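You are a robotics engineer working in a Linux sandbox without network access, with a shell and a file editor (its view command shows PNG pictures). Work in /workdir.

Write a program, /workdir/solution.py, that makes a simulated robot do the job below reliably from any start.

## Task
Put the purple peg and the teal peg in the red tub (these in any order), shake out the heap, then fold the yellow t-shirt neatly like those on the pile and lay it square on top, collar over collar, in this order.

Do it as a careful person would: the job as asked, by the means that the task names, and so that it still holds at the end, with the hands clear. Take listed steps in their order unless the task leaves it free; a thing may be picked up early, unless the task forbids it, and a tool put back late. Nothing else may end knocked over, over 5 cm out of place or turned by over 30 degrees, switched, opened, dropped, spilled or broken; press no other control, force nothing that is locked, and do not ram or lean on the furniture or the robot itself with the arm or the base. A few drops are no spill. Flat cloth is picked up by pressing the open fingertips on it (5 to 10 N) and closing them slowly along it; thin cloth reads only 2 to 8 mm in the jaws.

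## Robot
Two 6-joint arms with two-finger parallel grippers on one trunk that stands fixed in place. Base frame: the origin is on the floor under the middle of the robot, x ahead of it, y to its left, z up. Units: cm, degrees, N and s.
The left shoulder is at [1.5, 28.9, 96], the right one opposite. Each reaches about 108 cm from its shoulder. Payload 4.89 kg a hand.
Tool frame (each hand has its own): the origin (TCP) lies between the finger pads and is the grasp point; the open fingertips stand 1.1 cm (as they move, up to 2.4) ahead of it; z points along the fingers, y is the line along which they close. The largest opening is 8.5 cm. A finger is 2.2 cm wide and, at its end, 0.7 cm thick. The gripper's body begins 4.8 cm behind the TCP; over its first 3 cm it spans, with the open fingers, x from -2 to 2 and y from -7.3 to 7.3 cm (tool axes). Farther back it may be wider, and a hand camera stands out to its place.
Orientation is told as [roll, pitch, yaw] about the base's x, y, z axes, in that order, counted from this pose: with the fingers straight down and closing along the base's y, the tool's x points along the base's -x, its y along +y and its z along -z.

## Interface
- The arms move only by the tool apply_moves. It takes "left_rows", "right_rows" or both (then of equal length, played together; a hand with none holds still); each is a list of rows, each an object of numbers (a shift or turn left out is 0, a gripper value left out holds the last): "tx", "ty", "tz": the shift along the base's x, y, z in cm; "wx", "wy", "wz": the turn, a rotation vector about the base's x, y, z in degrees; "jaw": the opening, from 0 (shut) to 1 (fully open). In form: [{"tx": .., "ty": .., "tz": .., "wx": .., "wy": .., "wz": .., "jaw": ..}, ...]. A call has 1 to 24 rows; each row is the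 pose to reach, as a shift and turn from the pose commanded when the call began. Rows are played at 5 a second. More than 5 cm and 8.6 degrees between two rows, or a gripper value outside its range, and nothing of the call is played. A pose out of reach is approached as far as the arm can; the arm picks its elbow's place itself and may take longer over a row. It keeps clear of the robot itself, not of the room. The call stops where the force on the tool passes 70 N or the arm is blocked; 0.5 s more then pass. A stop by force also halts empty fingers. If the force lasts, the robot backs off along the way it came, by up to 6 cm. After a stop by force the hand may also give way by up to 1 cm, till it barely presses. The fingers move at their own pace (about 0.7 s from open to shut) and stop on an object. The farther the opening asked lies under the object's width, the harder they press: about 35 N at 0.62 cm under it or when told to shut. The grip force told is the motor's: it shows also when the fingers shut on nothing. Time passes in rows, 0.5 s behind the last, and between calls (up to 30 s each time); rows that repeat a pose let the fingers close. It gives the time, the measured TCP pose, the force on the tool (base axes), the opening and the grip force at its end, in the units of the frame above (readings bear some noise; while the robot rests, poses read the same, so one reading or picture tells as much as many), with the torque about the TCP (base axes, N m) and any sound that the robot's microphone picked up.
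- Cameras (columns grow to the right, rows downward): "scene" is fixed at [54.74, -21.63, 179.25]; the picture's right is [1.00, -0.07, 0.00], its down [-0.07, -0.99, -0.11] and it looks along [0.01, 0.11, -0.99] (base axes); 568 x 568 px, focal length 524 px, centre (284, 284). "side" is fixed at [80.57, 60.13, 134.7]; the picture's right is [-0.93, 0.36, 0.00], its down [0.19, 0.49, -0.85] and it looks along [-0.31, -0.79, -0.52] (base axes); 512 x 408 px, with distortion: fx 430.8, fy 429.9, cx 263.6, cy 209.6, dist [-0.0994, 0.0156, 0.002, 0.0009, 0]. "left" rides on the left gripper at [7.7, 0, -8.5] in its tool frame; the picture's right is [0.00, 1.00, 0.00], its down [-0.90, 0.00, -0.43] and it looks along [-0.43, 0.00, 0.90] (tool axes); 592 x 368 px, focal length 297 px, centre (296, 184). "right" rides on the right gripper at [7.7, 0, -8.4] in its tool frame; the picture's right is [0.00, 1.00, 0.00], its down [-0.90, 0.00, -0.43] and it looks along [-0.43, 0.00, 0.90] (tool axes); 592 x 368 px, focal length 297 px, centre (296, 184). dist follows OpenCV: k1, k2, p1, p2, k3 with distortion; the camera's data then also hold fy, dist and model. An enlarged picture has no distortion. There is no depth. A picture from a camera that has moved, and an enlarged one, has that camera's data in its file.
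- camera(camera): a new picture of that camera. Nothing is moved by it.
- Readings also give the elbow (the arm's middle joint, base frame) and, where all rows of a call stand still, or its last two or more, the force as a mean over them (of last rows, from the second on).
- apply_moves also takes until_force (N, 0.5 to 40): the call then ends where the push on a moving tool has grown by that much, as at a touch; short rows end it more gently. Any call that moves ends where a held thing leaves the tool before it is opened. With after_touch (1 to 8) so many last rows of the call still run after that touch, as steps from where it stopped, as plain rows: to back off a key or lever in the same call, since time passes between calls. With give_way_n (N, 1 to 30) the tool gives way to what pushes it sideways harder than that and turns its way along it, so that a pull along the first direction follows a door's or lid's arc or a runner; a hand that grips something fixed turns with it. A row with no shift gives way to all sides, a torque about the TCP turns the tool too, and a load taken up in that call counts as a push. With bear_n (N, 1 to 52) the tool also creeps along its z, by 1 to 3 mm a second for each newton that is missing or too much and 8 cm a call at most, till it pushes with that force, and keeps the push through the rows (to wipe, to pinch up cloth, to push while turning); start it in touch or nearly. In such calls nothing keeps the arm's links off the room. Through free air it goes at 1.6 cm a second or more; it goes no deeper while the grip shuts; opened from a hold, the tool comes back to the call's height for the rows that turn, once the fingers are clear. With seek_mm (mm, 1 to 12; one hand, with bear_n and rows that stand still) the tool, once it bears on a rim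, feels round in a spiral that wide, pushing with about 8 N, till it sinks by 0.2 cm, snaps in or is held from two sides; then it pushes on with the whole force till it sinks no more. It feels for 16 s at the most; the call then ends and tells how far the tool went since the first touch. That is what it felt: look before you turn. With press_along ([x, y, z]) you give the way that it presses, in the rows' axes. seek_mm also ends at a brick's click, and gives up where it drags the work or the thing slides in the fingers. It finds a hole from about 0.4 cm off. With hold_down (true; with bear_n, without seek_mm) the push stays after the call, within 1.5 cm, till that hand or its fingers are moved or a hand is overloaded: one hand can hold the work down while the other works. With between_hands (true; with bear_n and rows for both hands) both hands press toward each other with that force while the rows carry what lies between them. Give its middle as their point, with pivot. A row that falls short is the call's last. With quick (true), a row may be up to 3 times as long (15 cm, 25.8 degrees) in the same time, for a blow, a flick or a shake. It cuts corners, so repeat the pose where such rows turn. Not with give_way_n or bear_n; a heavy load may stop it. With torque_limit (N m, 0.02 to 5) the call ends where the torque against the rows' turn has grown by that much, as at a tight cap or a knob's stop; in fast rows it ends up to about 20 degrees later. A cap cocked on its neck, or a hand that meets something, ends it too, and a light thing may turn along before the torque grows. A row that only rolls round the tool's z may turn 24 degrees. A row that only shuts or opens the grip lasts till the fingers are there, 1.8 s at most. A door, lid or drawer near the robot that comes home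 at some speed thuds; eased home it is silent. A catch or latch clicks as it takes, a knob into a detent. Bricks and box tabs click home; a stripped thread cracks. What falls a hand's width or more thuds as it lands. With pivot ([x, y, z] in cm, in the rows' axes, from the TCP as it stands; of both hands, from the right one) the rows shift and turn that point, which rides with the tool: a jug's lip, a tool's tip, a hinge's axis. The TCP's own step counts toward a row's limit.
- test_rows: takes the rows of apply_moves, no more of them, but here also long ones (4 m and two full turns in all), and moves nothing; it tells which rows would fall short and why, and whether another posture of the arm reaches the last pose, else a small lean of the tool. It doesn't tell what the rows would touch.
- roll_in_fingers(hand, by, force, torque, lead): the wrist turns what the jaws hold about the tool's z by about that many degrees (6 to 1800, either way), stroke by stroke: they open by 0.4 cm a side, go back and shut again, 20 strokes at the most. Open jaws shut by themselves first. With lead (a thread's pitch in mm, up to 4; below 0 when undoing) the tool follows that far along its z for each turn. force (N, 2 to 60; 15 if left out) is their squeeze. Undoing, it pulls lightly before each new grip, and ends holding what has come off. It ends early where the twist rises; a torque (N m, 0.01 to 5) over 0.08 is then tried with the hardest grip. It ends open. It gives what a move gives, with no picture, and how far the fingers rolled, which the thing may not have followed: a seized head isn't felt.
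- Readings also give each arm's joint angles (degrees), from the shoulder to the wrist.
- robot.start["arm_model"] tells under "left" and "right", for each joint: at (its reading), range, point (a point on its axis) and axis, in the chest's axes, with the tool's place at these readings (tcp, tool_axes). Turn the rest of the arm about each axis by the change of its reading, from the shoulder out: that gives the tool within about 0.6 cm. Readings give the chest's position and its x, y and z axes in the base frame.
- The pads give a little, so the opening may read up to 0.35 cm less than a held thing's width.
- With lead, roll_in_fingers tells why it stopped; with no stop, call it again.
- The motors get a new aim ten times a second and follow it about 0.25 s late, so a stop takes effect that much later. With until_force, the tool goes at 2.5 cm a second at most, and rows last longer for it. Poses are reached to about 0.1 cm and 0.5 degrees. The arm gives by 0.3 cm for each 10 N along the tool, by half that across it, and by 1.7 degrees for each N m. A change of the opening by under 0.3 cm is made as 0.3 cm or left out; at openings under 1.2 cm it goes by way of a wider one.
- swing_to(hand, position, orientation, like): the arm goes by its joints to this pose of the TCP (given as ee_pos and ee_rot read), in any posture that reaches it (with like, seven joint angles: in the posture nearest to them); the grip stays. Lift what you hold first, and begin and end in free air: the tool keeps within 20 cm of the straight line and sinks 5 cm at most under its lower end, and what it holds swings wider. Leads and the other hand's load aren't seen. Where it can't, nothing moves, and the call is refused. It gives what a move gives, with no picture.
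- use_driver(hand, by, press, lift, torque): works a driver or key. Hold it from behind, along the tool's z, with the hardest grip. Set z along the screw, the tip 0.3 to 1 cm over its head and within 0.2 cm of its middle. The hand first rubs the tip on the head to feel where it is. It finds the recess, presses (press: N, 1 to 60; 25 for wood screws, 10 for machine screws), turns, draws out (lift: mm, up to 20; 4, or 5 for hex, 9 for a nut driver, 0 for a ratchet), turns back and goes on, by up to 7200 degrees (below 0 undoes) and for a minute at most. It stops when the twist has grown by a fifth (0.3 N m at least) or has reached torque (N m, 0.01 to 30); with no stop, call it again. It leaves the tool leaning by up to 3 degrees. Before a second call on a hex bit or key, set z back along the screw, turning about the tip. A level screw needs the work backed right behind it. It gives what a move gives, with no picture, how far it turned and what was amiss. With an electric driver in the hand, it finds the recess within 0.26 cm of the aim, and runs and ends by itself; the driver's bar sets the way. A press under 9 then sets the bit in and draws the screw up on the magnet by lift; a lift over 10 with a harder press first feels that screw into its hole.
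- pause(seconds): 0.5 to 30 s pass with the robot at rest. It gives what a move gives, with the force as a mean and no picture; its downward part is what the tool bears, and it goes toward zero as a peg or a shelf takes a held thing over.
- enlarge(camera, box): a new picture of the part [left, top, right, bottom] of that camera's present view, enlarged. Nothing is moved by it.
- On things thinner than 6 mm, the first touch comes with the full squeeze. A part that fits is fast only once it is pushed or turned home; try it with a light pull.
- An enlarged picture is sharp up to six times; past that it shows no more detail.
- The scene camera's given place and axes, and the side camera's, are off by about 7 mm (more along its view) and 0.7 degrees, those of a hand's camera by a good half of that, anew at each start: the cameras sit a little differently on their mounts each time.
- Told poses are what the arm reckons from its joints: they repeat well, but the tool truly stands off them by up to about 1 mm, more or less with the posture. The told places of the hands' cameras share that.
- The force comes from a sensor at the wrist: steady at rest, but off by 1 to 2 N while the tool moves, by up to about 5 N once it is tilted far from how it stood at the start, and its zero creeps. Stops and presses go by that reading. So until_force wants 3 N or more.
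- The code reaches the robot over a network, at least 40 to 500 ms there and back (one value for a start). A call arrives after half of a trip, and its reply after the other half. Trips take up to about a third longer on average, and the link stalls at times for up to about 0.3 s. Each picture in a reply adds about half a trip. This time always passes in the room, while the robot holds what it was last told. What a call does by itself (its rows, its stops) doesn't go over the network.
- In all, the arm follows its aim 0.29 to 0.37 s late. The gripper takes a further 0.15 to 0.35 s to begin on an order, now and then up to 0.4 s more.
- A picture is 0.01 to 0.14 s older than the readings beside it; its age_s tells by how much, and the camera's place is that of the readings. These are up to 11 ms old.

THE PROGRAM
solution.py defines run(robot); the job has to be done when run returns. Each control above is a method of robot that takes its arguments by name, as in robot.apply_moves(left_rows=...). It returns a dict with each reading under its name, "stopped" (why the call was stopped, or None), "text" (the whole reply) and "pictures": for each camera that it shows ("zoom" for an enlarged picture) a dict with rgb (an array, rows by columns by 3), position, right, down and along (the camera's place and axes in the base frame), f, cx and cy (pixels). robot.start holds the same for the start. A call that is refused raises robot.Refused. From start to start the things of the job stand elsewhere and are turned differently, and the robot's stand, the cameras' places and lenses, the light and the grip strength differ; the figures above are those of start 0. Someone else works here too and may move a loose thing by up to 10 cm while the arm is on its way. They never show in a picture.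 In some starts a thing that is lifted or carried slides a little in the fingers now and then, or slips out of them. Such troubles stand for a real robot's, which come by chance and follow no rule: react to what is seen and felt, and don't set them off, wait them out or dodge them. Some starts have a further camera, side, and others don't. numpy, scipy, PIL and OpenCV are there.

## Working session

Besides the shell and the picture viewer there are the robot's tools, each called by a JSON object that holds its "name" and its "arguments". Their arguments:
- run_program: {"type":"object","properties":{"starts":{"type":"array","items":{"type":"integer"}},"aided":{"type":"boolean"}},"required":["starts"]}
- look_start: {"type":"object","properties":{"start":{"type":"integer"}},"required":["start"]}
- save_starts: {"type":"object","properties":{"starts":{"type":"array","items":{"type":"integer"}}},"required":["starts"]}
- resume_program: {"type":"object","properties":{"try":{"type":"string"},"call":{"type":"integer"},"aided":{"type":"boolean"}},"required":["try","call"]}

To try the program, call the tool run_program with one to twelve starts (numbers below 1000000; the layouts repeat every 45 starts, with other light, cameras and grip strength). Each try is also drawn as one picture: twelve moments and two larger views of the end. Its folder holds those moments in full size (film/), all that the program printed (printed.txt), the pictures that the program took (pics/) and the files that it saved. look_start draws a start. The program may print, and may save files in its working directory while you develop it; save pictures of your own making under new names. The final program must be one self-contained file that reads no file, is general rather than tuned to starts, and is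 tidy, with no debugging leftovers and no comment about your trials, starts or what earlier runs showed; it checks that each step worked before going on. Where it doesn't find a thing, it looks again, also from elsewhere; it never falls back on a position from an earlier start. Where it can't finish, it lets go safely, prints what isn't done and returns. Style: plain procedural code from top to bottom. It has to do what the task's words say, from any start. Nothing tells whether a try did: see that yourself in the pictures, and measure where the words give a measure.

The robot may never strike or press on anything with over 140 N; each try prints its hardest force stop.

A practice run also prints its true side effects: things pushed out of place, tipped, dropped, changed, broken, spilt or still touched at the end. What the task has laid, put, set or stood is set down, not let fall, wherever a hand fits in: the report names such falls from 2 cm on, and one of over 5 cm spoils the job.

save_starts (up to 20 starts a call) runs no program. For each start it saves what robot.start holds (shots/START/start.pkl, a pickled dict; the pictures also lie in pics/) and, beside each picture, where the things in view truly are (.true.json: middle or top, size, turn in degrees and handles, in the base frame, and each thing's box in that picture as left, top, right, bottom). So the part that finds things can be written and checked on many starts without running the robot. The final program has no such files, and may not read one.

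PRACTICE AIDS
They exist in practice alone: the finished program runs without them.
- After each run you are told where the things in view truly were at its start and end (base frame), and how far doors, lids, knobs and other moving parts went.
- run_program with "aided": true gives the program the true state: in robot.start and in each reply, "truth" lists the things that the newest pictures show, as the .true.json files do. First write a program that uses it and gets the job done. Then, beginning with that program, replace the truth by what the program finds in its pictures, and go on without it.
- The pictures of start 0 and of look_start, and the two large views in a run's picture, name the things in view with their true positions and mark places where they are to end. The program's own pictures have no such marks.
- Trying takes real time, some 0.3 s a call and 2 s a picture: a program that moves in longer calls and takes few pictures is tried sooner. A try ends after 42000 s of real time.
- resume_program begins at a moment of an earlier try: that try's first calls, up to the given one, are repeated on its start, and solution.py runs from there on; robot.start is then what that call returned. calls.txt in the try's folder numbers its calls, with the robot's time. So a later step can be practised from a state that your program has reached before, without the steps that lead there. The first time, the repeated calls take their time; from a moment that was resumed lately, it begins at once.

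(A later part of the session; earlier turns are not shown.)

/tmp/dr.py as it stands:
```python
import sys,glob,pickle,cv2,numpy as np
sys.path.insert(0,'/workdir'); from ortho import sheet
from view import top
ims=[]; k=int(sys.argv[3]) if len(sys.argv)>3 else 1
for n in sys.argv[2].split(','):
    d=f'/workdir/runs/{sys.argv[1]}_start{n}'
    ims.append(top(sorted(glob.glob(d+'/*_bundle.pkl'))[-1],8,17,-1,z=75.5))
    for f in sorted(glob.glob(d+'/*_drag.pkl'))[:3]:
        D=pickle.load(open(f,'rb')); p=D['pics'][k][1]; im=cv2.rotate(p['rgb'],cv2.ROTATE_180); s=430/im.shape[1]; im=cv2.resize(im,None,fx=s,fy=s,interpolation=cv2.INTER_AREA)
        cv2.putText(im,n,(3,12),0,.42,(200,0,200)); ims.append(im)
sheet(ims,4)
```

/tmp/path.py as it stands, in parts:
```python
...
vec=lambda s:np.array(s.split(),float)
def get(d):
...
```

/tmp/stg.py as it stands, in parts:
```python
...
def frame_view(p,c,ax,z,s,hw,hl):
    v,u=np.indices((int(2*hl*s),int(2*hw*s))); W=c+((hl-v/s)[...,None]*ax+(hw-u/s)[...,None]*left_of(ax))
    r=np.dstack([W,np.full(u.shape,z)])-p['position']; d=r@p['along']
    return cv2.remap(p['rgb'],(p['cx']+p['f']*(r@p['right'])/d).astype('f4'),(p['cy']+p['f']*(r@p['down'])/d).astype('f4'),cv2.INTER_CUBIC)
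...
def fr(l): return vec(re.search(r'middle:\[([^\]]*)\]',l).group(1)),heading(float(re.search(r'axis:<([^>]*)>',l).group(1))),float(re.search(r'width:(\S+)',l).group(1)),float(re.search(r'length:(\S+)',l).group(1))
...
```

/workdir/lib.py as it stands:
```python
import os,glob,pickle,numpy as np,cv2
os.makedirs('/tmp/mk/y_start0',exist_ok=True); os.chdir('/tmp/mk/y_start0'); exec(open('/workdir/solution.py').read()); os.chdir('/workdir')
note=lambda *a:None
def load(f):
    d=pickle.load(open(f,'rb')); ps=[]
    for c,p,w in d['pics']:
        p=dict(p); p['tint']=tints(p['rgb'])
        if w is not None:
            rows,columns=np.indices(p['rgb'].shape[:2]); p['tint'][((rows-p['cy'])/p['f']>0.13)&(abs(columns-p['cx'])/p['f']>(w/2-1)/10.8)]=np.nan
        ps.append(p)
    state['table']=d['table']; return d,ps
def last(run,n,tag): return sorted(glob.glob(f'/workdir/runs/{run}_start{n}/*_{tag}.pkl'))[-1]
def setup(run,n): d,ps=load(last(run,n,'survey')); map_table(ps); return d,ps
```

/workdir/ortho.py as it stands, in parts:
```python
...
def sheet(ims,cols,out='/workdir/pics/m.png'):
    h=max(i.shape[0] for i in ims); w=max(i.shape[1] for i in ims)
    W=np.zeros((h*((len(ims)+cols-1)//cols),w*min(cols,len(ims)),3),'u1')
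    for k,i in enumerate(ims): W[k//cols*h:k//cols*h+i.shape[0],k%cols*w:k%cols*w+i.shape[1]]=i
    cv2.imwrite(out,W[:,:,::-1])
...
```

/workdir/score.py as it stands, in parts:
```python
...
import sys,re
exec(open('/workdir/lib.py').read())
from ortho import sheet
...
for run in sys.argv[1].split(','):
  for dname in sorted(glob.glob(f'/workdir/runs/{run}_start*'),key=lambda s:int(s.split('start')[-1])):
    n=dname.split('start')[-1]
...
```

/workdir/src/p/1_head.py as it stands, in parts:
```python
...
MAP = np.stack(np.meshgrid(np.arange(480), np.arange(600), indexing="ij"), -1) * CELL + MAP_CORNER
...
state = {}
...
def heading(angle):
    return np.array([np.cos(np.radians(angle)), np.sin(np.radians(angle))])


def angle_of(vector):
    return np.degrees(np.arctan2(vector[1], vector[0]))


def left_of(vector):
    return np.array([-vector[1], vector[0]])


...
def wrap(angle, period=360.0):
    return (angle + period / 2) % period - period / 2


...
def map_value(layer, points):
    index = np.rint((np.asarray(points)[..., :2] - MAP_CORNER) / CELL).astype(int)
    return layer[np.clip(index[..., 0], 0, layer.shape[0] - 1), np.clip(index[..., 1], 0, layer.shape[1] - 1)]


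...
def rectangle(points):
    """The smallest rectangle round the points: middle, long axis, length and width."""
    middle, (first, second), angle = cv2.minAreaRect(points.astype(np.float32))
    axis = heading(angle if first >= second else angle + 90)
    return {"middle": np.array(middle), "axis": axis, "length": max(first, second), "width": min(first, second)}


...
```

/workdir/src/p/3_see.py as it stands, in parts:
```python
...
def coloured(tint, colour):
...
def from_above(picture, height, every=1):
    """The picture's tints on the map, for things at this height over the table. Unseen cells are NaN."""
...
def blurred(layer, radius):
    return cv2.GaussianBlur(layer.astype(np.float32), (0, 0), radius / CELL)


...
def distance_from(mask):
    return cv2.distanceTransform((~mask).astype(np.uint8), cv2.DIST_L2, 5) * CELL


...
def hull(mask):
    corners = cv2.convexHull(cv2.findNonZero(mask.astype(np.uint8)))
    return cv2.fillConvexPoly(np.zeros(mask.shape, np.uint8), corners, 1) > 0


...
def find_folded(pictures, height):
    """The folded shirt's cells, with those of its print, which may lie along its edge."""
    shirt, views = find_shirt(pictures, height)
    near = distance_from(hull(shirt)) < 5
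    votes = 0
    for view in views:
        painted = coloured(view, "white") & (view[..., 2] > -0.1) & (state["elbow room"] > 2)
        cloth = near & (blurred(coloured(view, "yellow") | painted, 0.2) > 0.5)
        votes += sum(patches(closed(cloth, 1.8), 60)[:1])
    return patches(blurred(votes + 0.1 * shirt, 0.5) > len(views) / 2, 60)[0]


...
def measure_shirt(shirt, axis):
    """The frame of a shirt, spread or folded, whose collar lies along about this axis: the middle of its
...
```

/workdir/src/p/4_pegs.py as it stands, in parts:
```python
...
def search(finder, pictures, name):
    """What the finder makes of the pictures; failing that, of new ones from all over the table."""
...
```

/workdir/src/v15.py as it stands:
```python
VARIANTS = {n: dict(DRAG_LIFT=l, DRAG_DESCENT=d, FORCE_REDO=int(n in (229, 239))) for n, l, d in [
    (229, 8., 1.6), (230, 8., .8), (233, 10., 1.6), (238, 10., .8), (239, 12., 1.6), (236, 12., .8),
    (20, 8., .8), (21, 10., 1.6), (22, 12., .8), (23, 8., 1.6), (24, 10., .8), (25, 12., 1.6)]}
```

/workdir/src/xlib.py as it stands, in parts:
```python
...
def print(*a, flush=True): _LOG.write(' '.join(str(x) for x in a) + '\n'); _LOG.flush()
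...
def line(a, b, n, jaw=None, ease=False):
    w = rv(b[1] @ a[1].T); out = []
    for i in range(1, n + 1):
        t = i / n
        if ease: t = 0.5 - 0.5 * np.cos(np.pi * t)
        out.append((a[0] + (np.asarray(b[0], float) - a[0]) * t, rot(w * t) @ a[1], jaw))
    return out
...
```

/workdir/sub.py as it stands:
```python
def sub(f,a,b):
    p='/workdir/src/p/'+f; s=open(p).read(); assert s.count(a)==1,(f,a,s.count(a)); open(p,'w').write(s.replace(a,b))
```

View /workdir/pics/m.png

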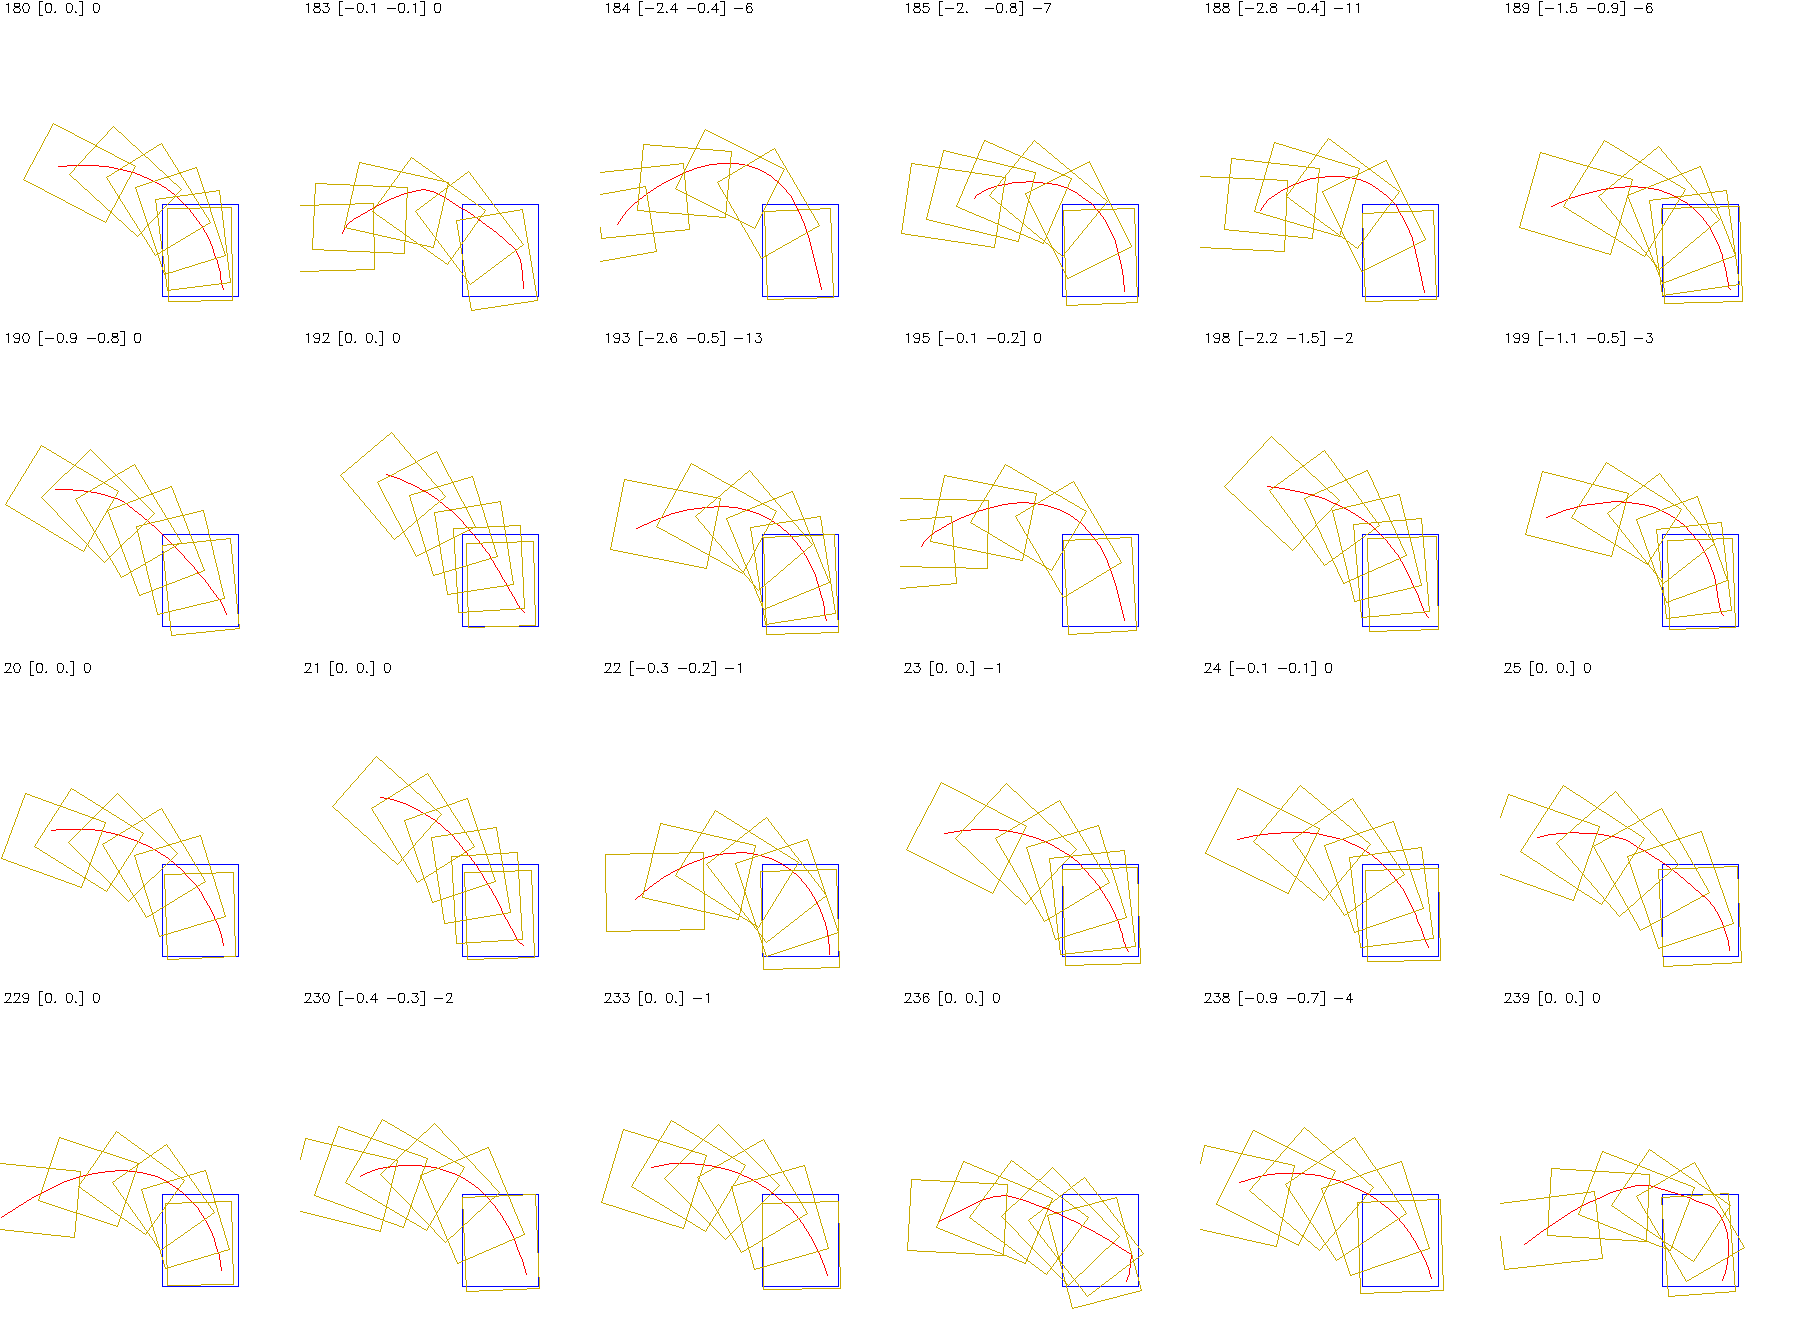

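```bash
cd /workdir; cat > /tmp/he2.py <<'E'
import sys; a=sys.argv; sys.argv=['x']
exec(open('/tmp/path.py').read().split("if __name__")[0])
X=[]
for d in sorted(glob.glob(f'/workdir/runs/015_start*'),key=lambda s:int(s.split('start')[-1])):
    R=get(d); L=open(d+'/log.txt').read().split('\n'); t0=R['B']['truth']['yellow t-shirt']; key='neck'
    a0=np.array(t0[key][:2])-R['held'][:2]; row=[]
    for i,l in enumerate(L):
        if l.startswith('DRAG') and L[i+1].startswith('TRUTH drag'):
            h=vec(re.search(r'\[([^\]]*)\]',l).group(1)); p=vec(re.search(key+r':\[([^\]]*)\]',L[i+1]).group(1))
            k=np.linalg.norm(R['path']-h[:2],axis=1).argmin(); v=p[:2]-h[:2]
            row.append([wrap(angle_of(v)-angle_of(a0)-(R['head'][k]-angle_of(R['first']))),h[4:6]@heading(h[3]),h[4:6]@heading(h[3]+90),h[2]-78])
    row=np.array(row); print(d.split('start')[-1].ljust(4),'held',R['held'][3:6],'w %.2f'%0,*row[[0,1,4]]); X.append(np.r_[row[1,0],row[4,0],row[:2,1:].mean(0),R['held'][4:6]@heading(R['held'][3]),angle_of(R['pile']['axis'])-angle_of(R['axis']),row[0,0]])
X=np.array(X)
for cols in ([2],[2,4],[2,4,6],[2,3,4,6]):
    A=np.c_[np.ones(len(X)),X[:,cols]]; c=np.linalg.lstsq(A,X[:,0],rcond=None)[0]; print(cols,c.round(2).tolist(),(X[:,0]-A@c).std(),X[:,0].std())
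for cols in ([0],[7]):
    A=np.c_[np.ones(len(X)),X[:,cols]]; c=np.linalg.lstsq(A,X[:,1],rcond=None)[0]; print('final',cols,c.round(2).tolist(),(X[:,1]-A@c).std(),X[:,1].std())
s=pickle.load(open('/workdir/shots/0/start.pkl','rb')); print([j['range'] for j in s['arm_model']['right']['joints']] if 'joints' in s['arm_model']['right'] else s['arm_model']['right'])
E
python3 /tmp/he2.py; python3 /tmp/dr.py 015 20,24,229,23,239,233 1
```

```text
20   held [40.   0.7  0.3] w 0.00 [ 5.2  5.6 17.9  8. ] [ 4.4  5.2 16.6  8. ] [ 6.8 -9.1 11.9  1.6]
21   held [40.1  0.4  0.3] w 0.00 [-15.7  11.3  13.3  10. ] [-11.7  10.8  17.   10. ] [-5.2  9.8 19.9  1.6]
22   held [37.6  0.2  0. ] w 0.00 [-25.5  20.2  17.5  12. ] [-18.7   7.9  22.2  12. ] [ -3.9  10.5 -15.3   1.6]
23   held [37.7  0.5 -0.2] w 0.00 [-4.7 16.1 13.5  8. ] [-9.6 15.3 18.3  8. ] [-1.2  6.2 17.   1.6]
24   held [37.7  0.5  0.1] w 0.00 [-21.2  40.8  10.6   9.7] [-25.4  34.5  22.8   9.7] [-8.7 19.2 32.4  1.3]
25   held [40.7 12.4 10.6] w 0.00 [-15.   35.3  18.2  11.4] [-12.   33.6  25.7  11.4] [-0.4  9.9 28.   1. ]
229  held [36.9  0.7  0.1] w 0.00 [-17.4  25.4  15.8   8. ] [-24.2  15.3  18.3   8. ] [-9.3 -6.4 15.9  1.6]
230  held [36.1  0.   0.1] w 0.00 [-11.9  30.9  10.1   7.7] [-20.7  25.   19.6   7.7] [-6.5  6.5 24.5  1.3]
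233  held [43.1  0.1 -0. ] w 0.00 [-3.1 15.2 13.8 10.1] [-6.5  9.1 18.3 10.1] [ 1.3 -2.3 18.1  1.7]
236  held [40.6  9.4  7.9] w 0.00 [-19.8  36.9  18.   11.9] [-13.5  36.2  20.3  11.8] [-4.1  7.4 25.3  1.5]
238  held [39.6  0.4  0.2] w 0.00 [-6.8 14.1 17.2  9.7] [-7.5 12.4 22.   9.7] [-0.1 -6.9 15.   1.3]
239  held [36.6  0.1 -0. ] w 0.00 [-34.9  37.7  12.4  11.7] [-27.   24.4  27.   11.7] [-9.8 -7.6 12.9  1.3]
[2] [-2.94, -0.53] 6.72401425648368 8.821116940483689
[2, 4] [-4.35, -0.54, 0.16] 6.71986425334671 8.821116940483689
[2, 4, 6] [5.1, -0.54, 0.94, 0.2] 6.4410555779158205 8.821116940483689
[2, 3, 4, 6] [-6.24, -0.58, 2.39, -0.58, 0.38] 5.630447807757238 8.821116940483689
final [0] [3.98, 0.52] 1.2813650404992842 4.728126821687584
final [7] [1.9, 0.37] 2.680931752729862 4.728126821687584
{'at': [-17.42, 0.88, 0.0, 105.58, 106.46, 90.0, -17.41], 'range': [[-170.0, 170.0], [-95.0, 112.0], [0.0, 0.0], [2.0, 164.0], [-66.0, 273.0], [-170.0, 170.0], [-175.0, 175.0]], 'point': [[6.0, -42.0, 0.0], [10.13, -28.83, 0.0], [10.13, -28.83, 0.0], [6.83, -41.53, 42.49], [42.7, -52.78, 31.39], [46.5, -40.66, 31.39], [56.05, -43.65, 21.39]], 'axis': [[0.0, 0.0, 1.0], [0.2993, 0.9542, 0.0], [0.0, 0.0, 0.0], [0.2993, 0.9542, 0.0], [-0.2993, -0.9542, 0.0], [-0.9542, 0.2993, 0.0], [0.0, 0.0, -1.0]], 'slides': [False, False, False, False, False, False, False], 'tcp': [56.05, -43.65, 7.18], 'tool_axes': [[-1.0, 0.0002, 0.0], [0.0002, 1.0, 0.0], [0.0, 0.0, -1.0]]}
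```

View /workdir/pics/m.png

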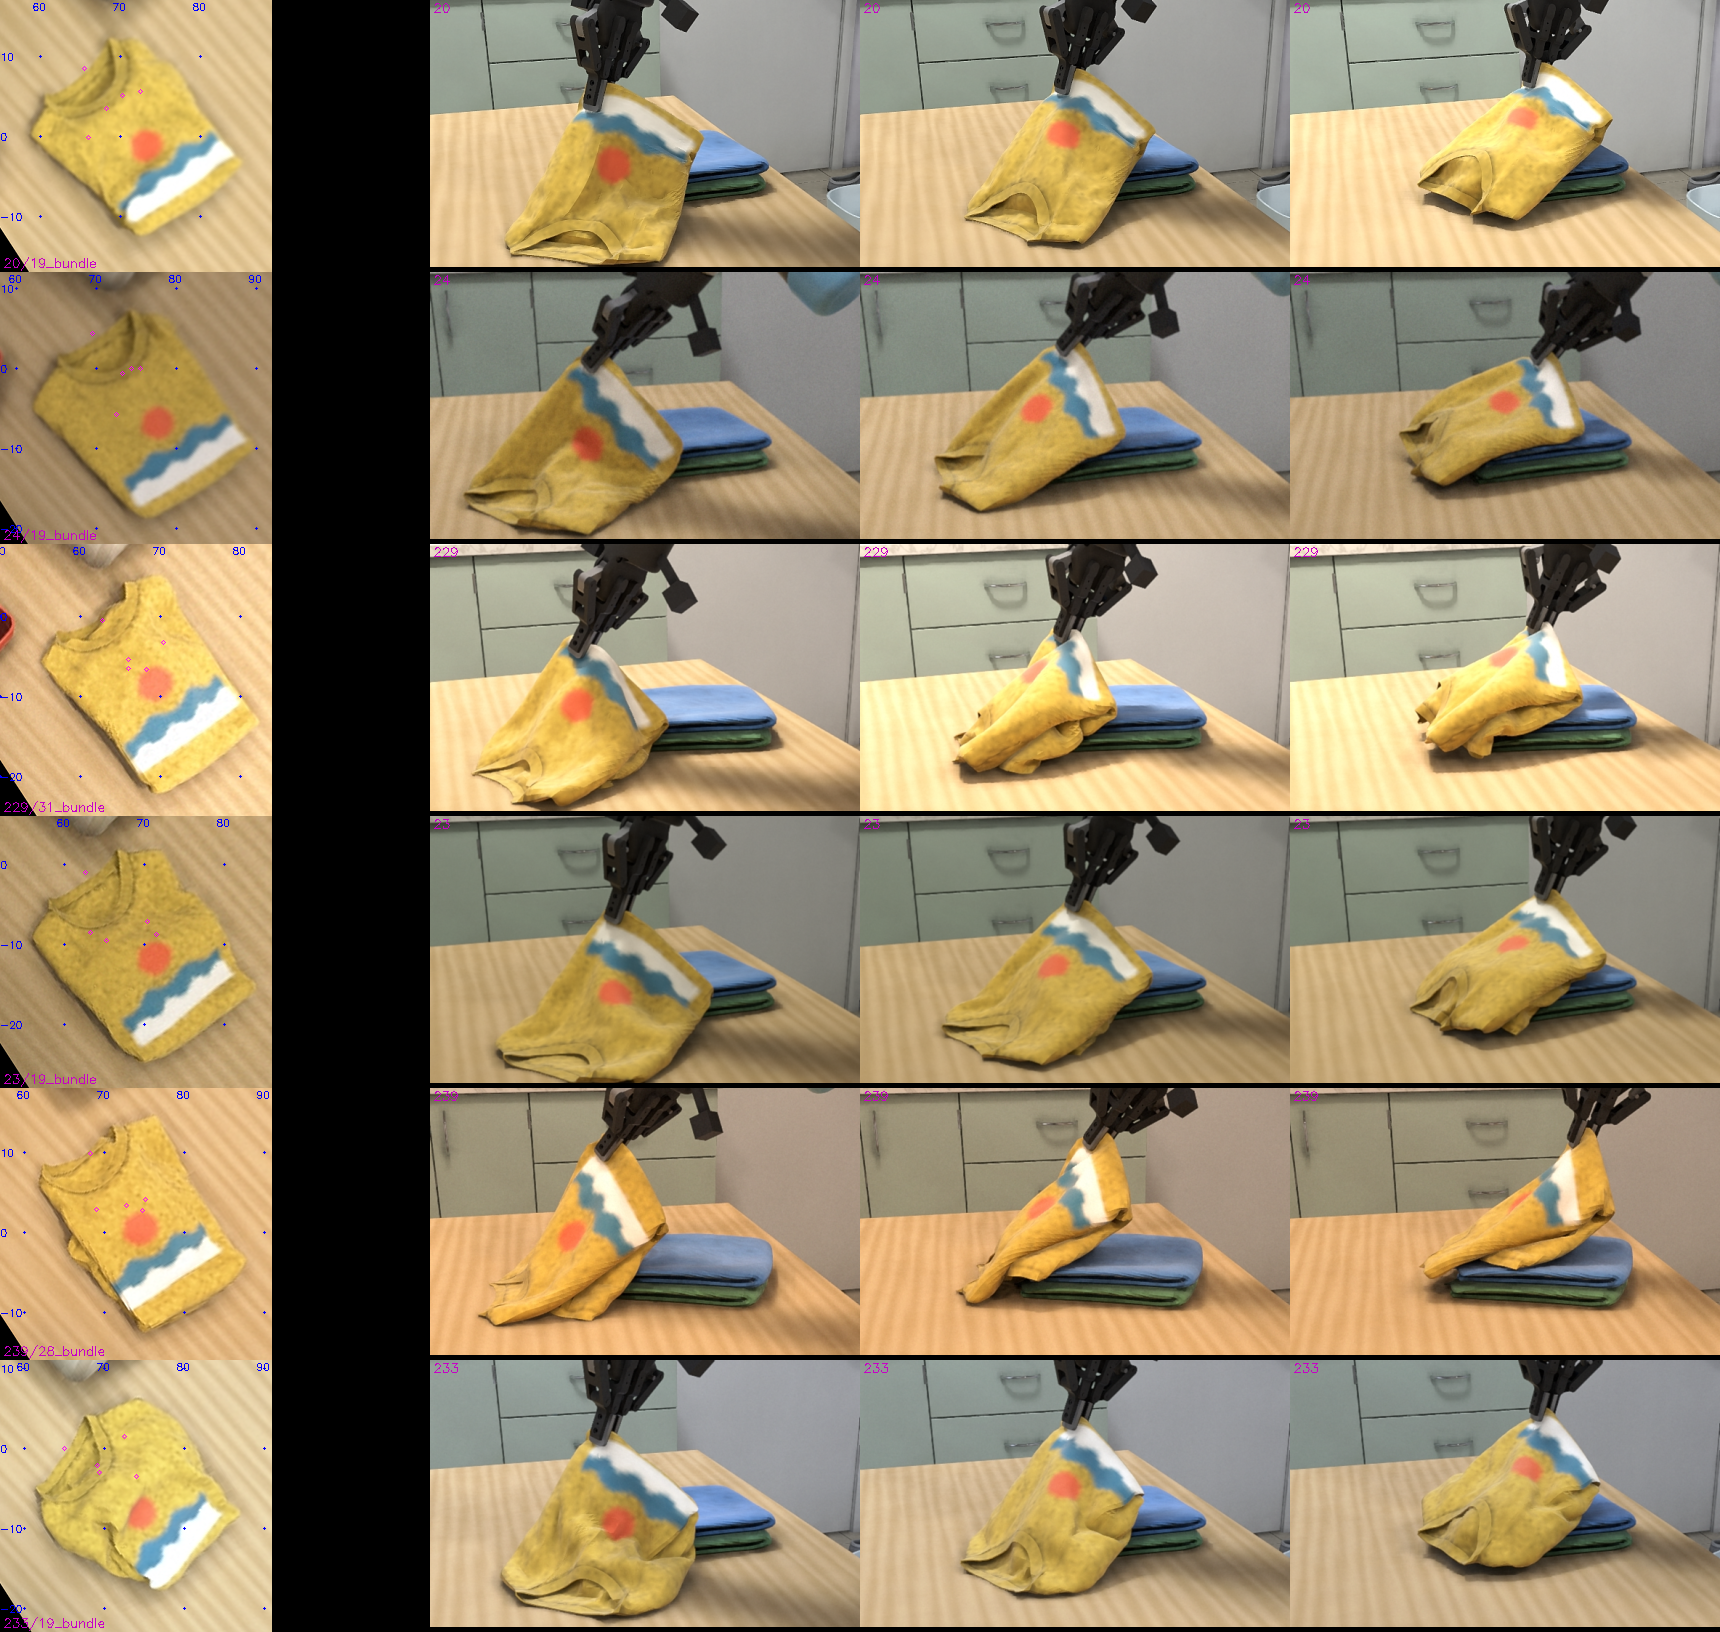

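```bash
cd /workdir; cat > /tmp/b2.py <<'E'
import sys; a=sys.argv; sys.argv=['x']
exec(open('/tmp/stg.py').read().split("if __name__")[0])
ims=[]; k=int(a[2]) if len(a)>2 else 1
for run in a[1].split(','):
  for d in sorted(glob.glob(f'/workdir/runs/{run}_start*'),key=lambda s:int(s.split('start')[-1])):
    n=d.split('start')[-1]; L=[x for x in open(d+'/log.txt').read().split('\n') if x.startswith('bundle')]; G=sorted(glob.glob(d+'/*_bundle.pkl'))
    if len(G)<=k: continue
    setup(run,n); D,ps=load(G[k if k==0 else -1]); c,ax,w,l=fr(L[k if k==0 else -1]); m=find_folded(ps,1.2); f=measure_shirt(m,ax); c,ax,w,l=f['middle'],f['axis'],f['width'],f['length']
    s=9; im=frame_view(ps[-1],c,ax,75.2,s,15,16).copy()
    v,u=np.indices(im.shape[:2]); W=c+((16-v/s)[...,None]*ax+(15-u/s)[...,None]*left_of(ax))
    cv2.drawContours(im,cv2.findContours(map_value(m,W).astype('u1'),cv2.RETR_LIST,cv2.CHAIN_APPROX_NONE)[0],-1,(255,0,255),1)
    cv2.rectangle(im,(int(135-9.45*s),int(144-11.45*s)),(int(135+9.45*s),int(144+11.45*s)),(0,0,0))
    cv2.putText(im,'%s %.1fx%.1f s%.1f %.1f'%(n,w,l,*f['sides']),(3,12),0,.42,(0,0,0)); ims.append(im)
sheet(ims,6)
E
python3 /tmp/b2.py 014,015 1
```

```text
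(no output)
```

View /workdir/pics/m.png

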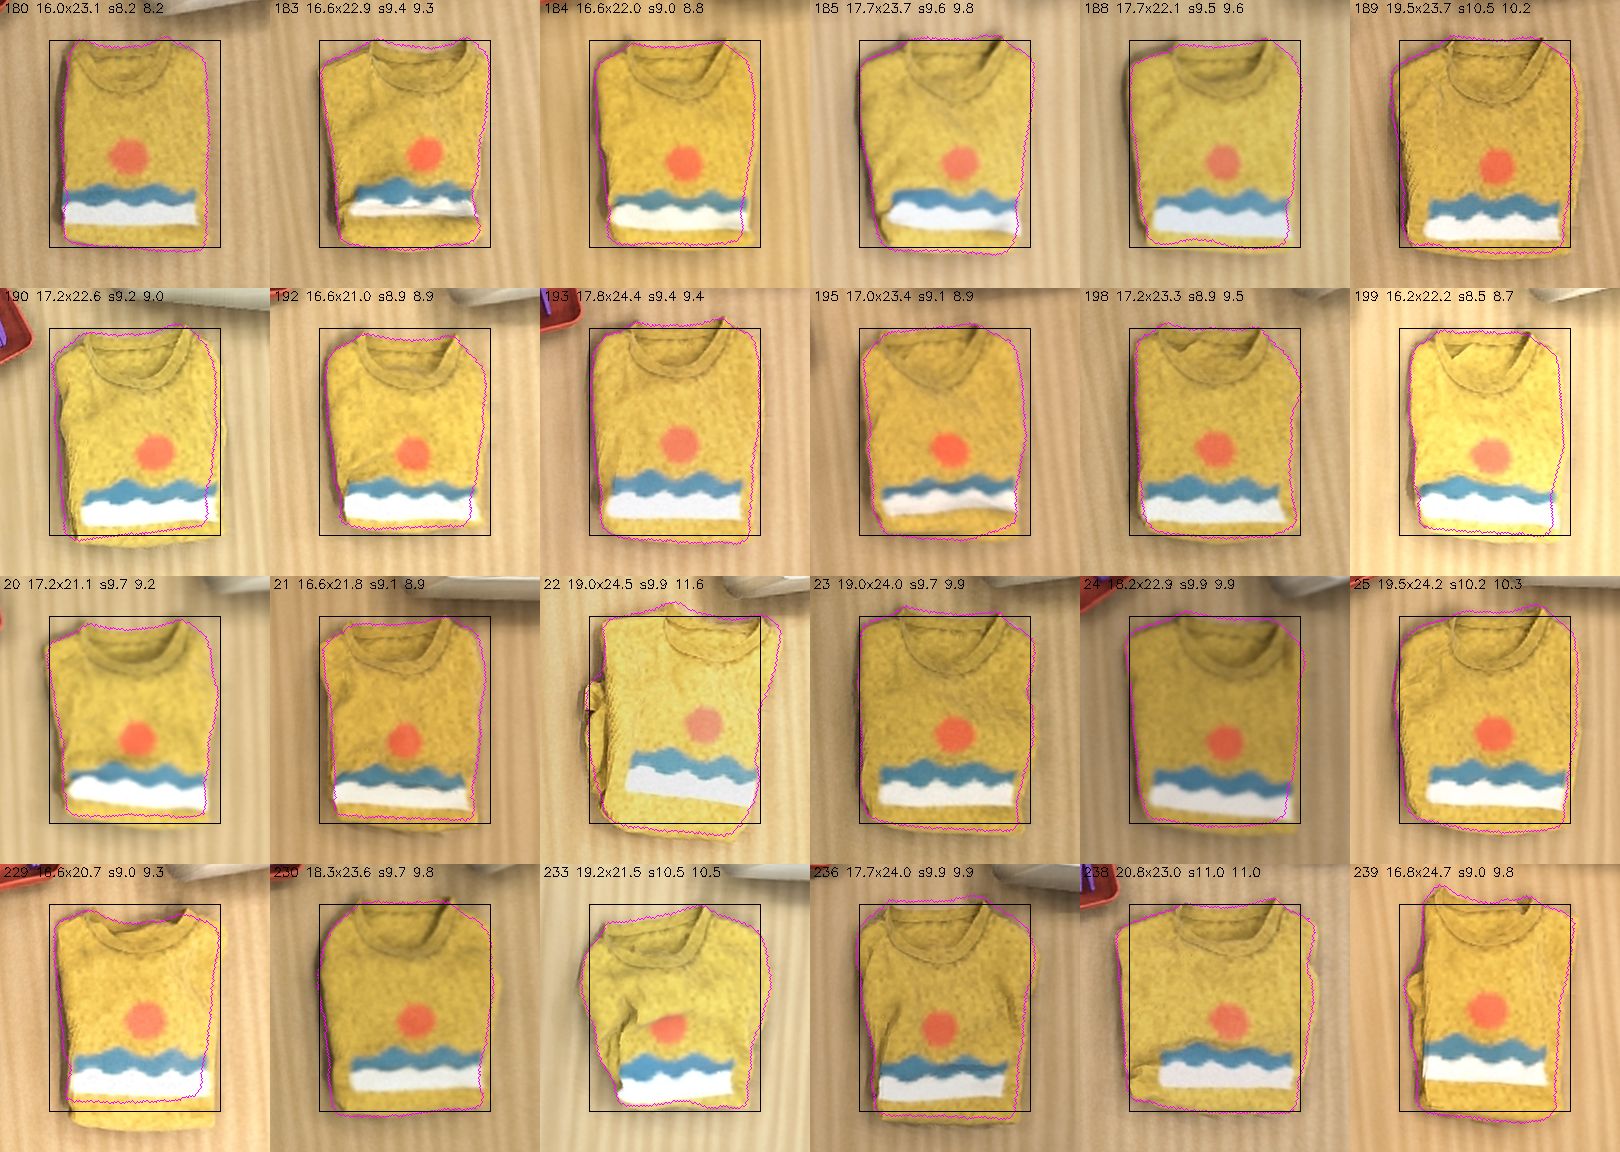

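```bash
cd /workdir; cp -r src/p bak/p_015; cat > /tmp/e.py <<'E'
import sys; sys.path.insert(0,'/workdir')
from sub import sub
sub('3_see.py','''    near = distance_from(hull(shirt)) < 5
    votes = 0
    for view in views:
        painted = coloured(view, "white") & (view[..., 2] > -0.1) & (state["elbow room"] > 2)
        cloth = near & (blurred(coloured(view, "yellow") | painted, 0.2) > 0.5)
''','''    away = distance_from(hull(shirt))
    votes = 0
    for view in views:
        painted = coloured(view, "white") & (view[..., 2] > -0.1) & (state["elbow room"] > 2) & (away < 6)
        cloth = (away < 11) & (blurred(coloured(view, "yellow") | painted, 0.2) > 0.5)
''')
E
python3 /tmp/e.py; ./build.sh dev src/v15.py; python3 /tmp/b2.py 014,015 1
```

```text
1369 solution.py
```

View /workdir/pics/m.png

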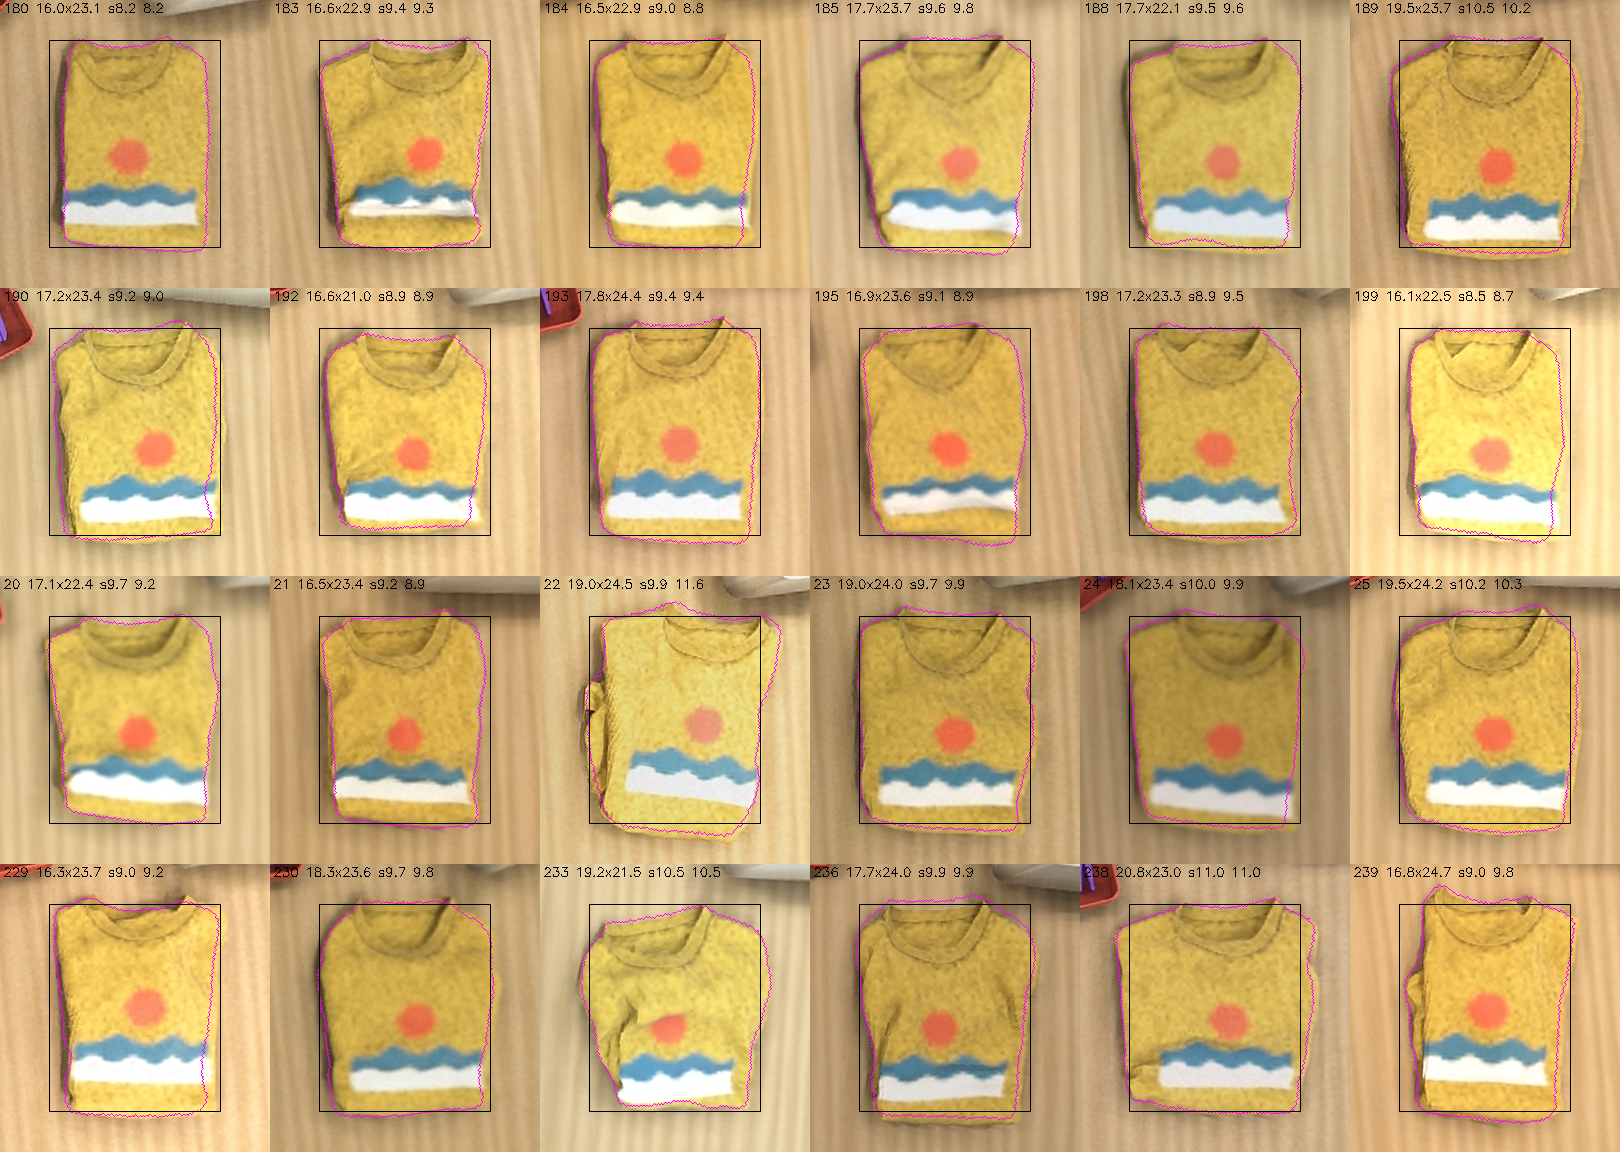

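```bash
cd /workdir; cat > /tmp/mk2.py <<'E'
import sys; a=sys.argv; sys.argv=['x']
exec(open('/tmp/stg.py').read().split("if __name__")[0])
ims=[]
for run,n,tag in (('014',188,'bundle'),('014',199,'bundle'),('015',236,'bundle'),('015',229,'laid'),('015',20,'laid'),('015',239,'laid')):
    setup(run,n); D,ps=load(last(run,n,tag)); L=[x for x in open(f'/workdir/runs/{run}_start{n}/log.txt').read().split('\n') if x.startswith(tag)]
    c,ax,w,l=fr(L[-1]); h=1.2
    if tag=='laid': c,ax,h=D['pile']['middle'],D['pile']['axis'],D['pile']['height']+1.2
    m=find_folded(ps,h)
    for p in ps:
        s=9; im=frame_view(p,c,ax,74+h,s,15,16).copy(); v,u=np.indices(im.shape[:2]); W=c+((16-v/s)[...,None]*ax+(15-u/s)[...,None]*left_of(ax))
        cv2.drawContours(im,cv2.findContours(map_value(m,W).astype('u1'),cv2.RETR_LIST,cv2.CHAIN_APPROX_NONE)[0],-1,(255,0,255),1); cv2.putText(im,str(n),(3,12),0,.42,(0,0,0)); ims.append(im)
        V=from_above(p,h); k=np.dstack([map_value(x,W) for x in (coloured(V,'yellow'),coloured(V,'white')&(V[...,2]>-0.1),coloured(V,'white'))]).astype('u1')*200; ims.append(k)
sheet(ims,8)
E
python3 /tmp/mk2.py
```

```text
(no output)
```

View /workdir/pics/m.png

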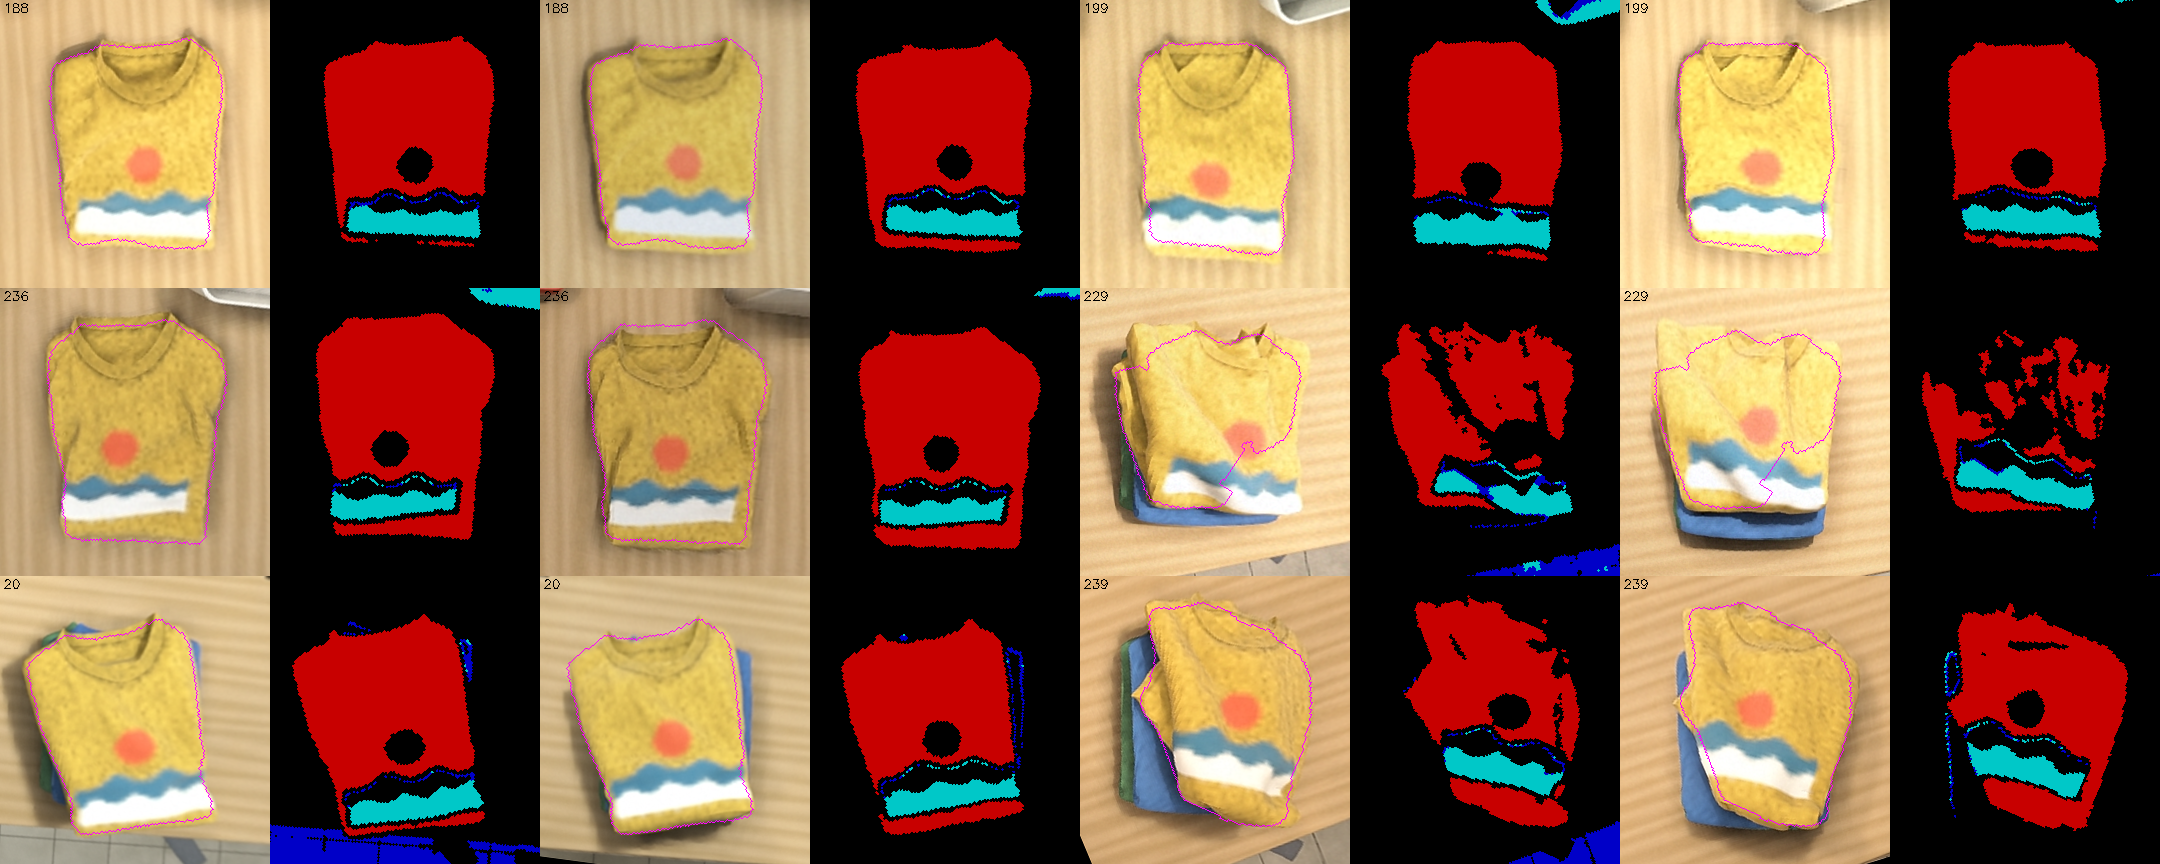

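```bash
cd /workdir; cat > /tmp/cs.py <<'E'
import sys; a=sys.argv; sys.argv=['x']
exec(open('/workdir/lib.py').read())
from ortho import sheet
Wd=[];Sh=[];rng=np.random.default_rng(0)
for run in ('014','015'):
  for d in sorted(glob.glob(f'/workdir/runs/{run}_start*')):
    n=d.split('start')[-1]; setup(run,n)
    for tag in ('lay2','side','bundle','laid'):
      for f in sorted(glob.glob(d+f'/*_{tag}.pkl'))[-2:]:
        D,ps=load(f); h=D['pile']['height']+1.2 if tag=='laid' else 0.8
        m=np.unpackbits(D['mask'])[:480*600].reshape(480,600)>0; H=hull(m); dm=distance_from(m); di=distance_from(~m); dh=distance_from(H)
        for p in ps:
            V=from_above(p,h); ok=np.isfinite(V[...,0])
            pr=distance_from(coloured(V,'white')|coloured(V,'red')|(V[...,0]<-0.3)|(V[...,0]>0.2))>0.8
            s=V[ok&(di>1.0)&pr]; Sh.append(s[rng.integers(0,len(s),800)])
            if tag!='laid':
                w=V[ok&(dh>1.5)&(dh<14)&(state['room']>2.5)]; Wd.append(w[rng.integers(0,len(w),1500)])
            else:
                w=V[ok&(distance_from(np.linalg.norm(MAP-D['pile']['middle'],axis=-1)<19)>0)&(dh<14)&(state['room']>4)]
                if len(w): Wd.append(w[rng.integers(0,len(w),1500)])
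Wd=np.vstack(Wd);Sh=np.vstack(Sh); np.savez('/tmp/cs.npz',W=Wd,S=Sh)
ims=[]
for lo,hi in ((-3,-0.4),(-0.4,-0.12),(-0.12,0.08),(0.08,2)):
    im=np.zeros((400,400,3),'u1')
    for X,ch in ((Wd,0),(Sh,1)):
        X=X[(X[:,2]>lo)&(X[:,2]<=hi)]; h=np.histogram2d(X[:,1],X[:,0],200,[[-0.2,0.8],[-0.3,0.2]])[0][::-1]
        im[...,ch]=cv2.resize(np.clip(np.log1p(h)*50,0,255).astype('u1'),(400,400),interpolation=0)
    cv2.line(im,(0,220),(400,220),(255,255,255)); cv2.line(im,(240,0),(240,400),(90,90,90)); cv2.line(im,(0,320),(400,320),(90,90,90)); cv2.putText(im,'%s..%s'%(lo,hi),(3,12),0,.42,(255,255,255)); ims.append(im)
sheet(ims,4)
for k in (0,0.5,1,1.5,2):
  for kb in (0,0.15,0.3):
    f=lambda X:X[:,1]-k*X[:,0]+kb*np.clip(X[:,2],-0.3,1)
    print(k,kb,'wood p99.5 %.3f p99.9 %.3f  shirt p0.1 %.3f p0.5 %.3f p2 %.3f p50 %.3f'%(*np.percentile(f(Wd),(99.5,99.9)),*np.percentile(f(Sh),(0.1,0.5,2,50))))
E
python3 /tmp/cs.py
```

```text
0 0 wood p99.5 0.050 p99.9 0.063  shirt p0.1 0.178 p0.5 0.231 p2 0.283 p50 0.452
0 0.15 wood p99.5 0.037 p99.9 0.045  shirt p0.1 0.184 p0.5 0.240 p2 0.292 p50 0.455
0 0.3 wood p99.5 0.039 p99.9 0.050  shirt p0.1 0.189 p0.5 0.247 p2 0.298 p50 0.457
0.5 0 wood p99.5 0.044 p99.9 0.055  shirt p0.1 0.189 p0.5 0.246 p2 0.296 p50 0.445
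0.5 0.15 wood p99.5 0.041 p99.9 0.060  shirt p0.1 0.194 p0.5 0.252 p2 0.302 p50 0.449
0.5 0.3 wood p99.5 0.051 p99.9 0.076  shirt p0.1 0.196 p0.5 0.252 p2 0.303 p50 0.451
1 0 wood p99.5 0.062 p99.9 0.096  shirt p0.1 0.197 p0.5 0.252 p2 0.303 p50 0.439
1 0.15 wood p99.5 0.074 p99.9 0.112  shirt p0.1 0.200 p0.5 0.254 p2 0.306 p50 0.442
1 0.3 wood p99.5 0.086 p99.9 0.130  shirt p0.1 0.199 p0.5 0.251 p2 0.302 p50 0.445
1.5 0 wood p99.5 0.098 p99.9 0.150  shirt p0.1 0.203 p0.5 0.255 p2 0.306 p50 0.432
1.5 0.15 wood p99.5 0.110 p99.9 0.166  shirt p0.1 0.204 p0.5 0.254 p2 0.304 p50 0.435
1.5 0.3 wood p99.5 0.123 p99.9 0.183  shirt p0.1 0.198 p0.5 0.247 p2 0.295 p50 0.438
2 0 wood p99.5 0.134 p99.9 0.203  shirt p0.1 0.207 p0.5 0.255 p2 0.302 p50 0.425
2 0.15 wood p99.5 0.147 p99.9 0.219  shirt p0.1 0.203 p0.5 0.251 p2 0.297 p50 0.428
2 0.3 wood p99.5 0.159 p99.9 0.236  shirt p0.1 0.189 p0.5 0.239 p2 0.284 p50 0.431
```

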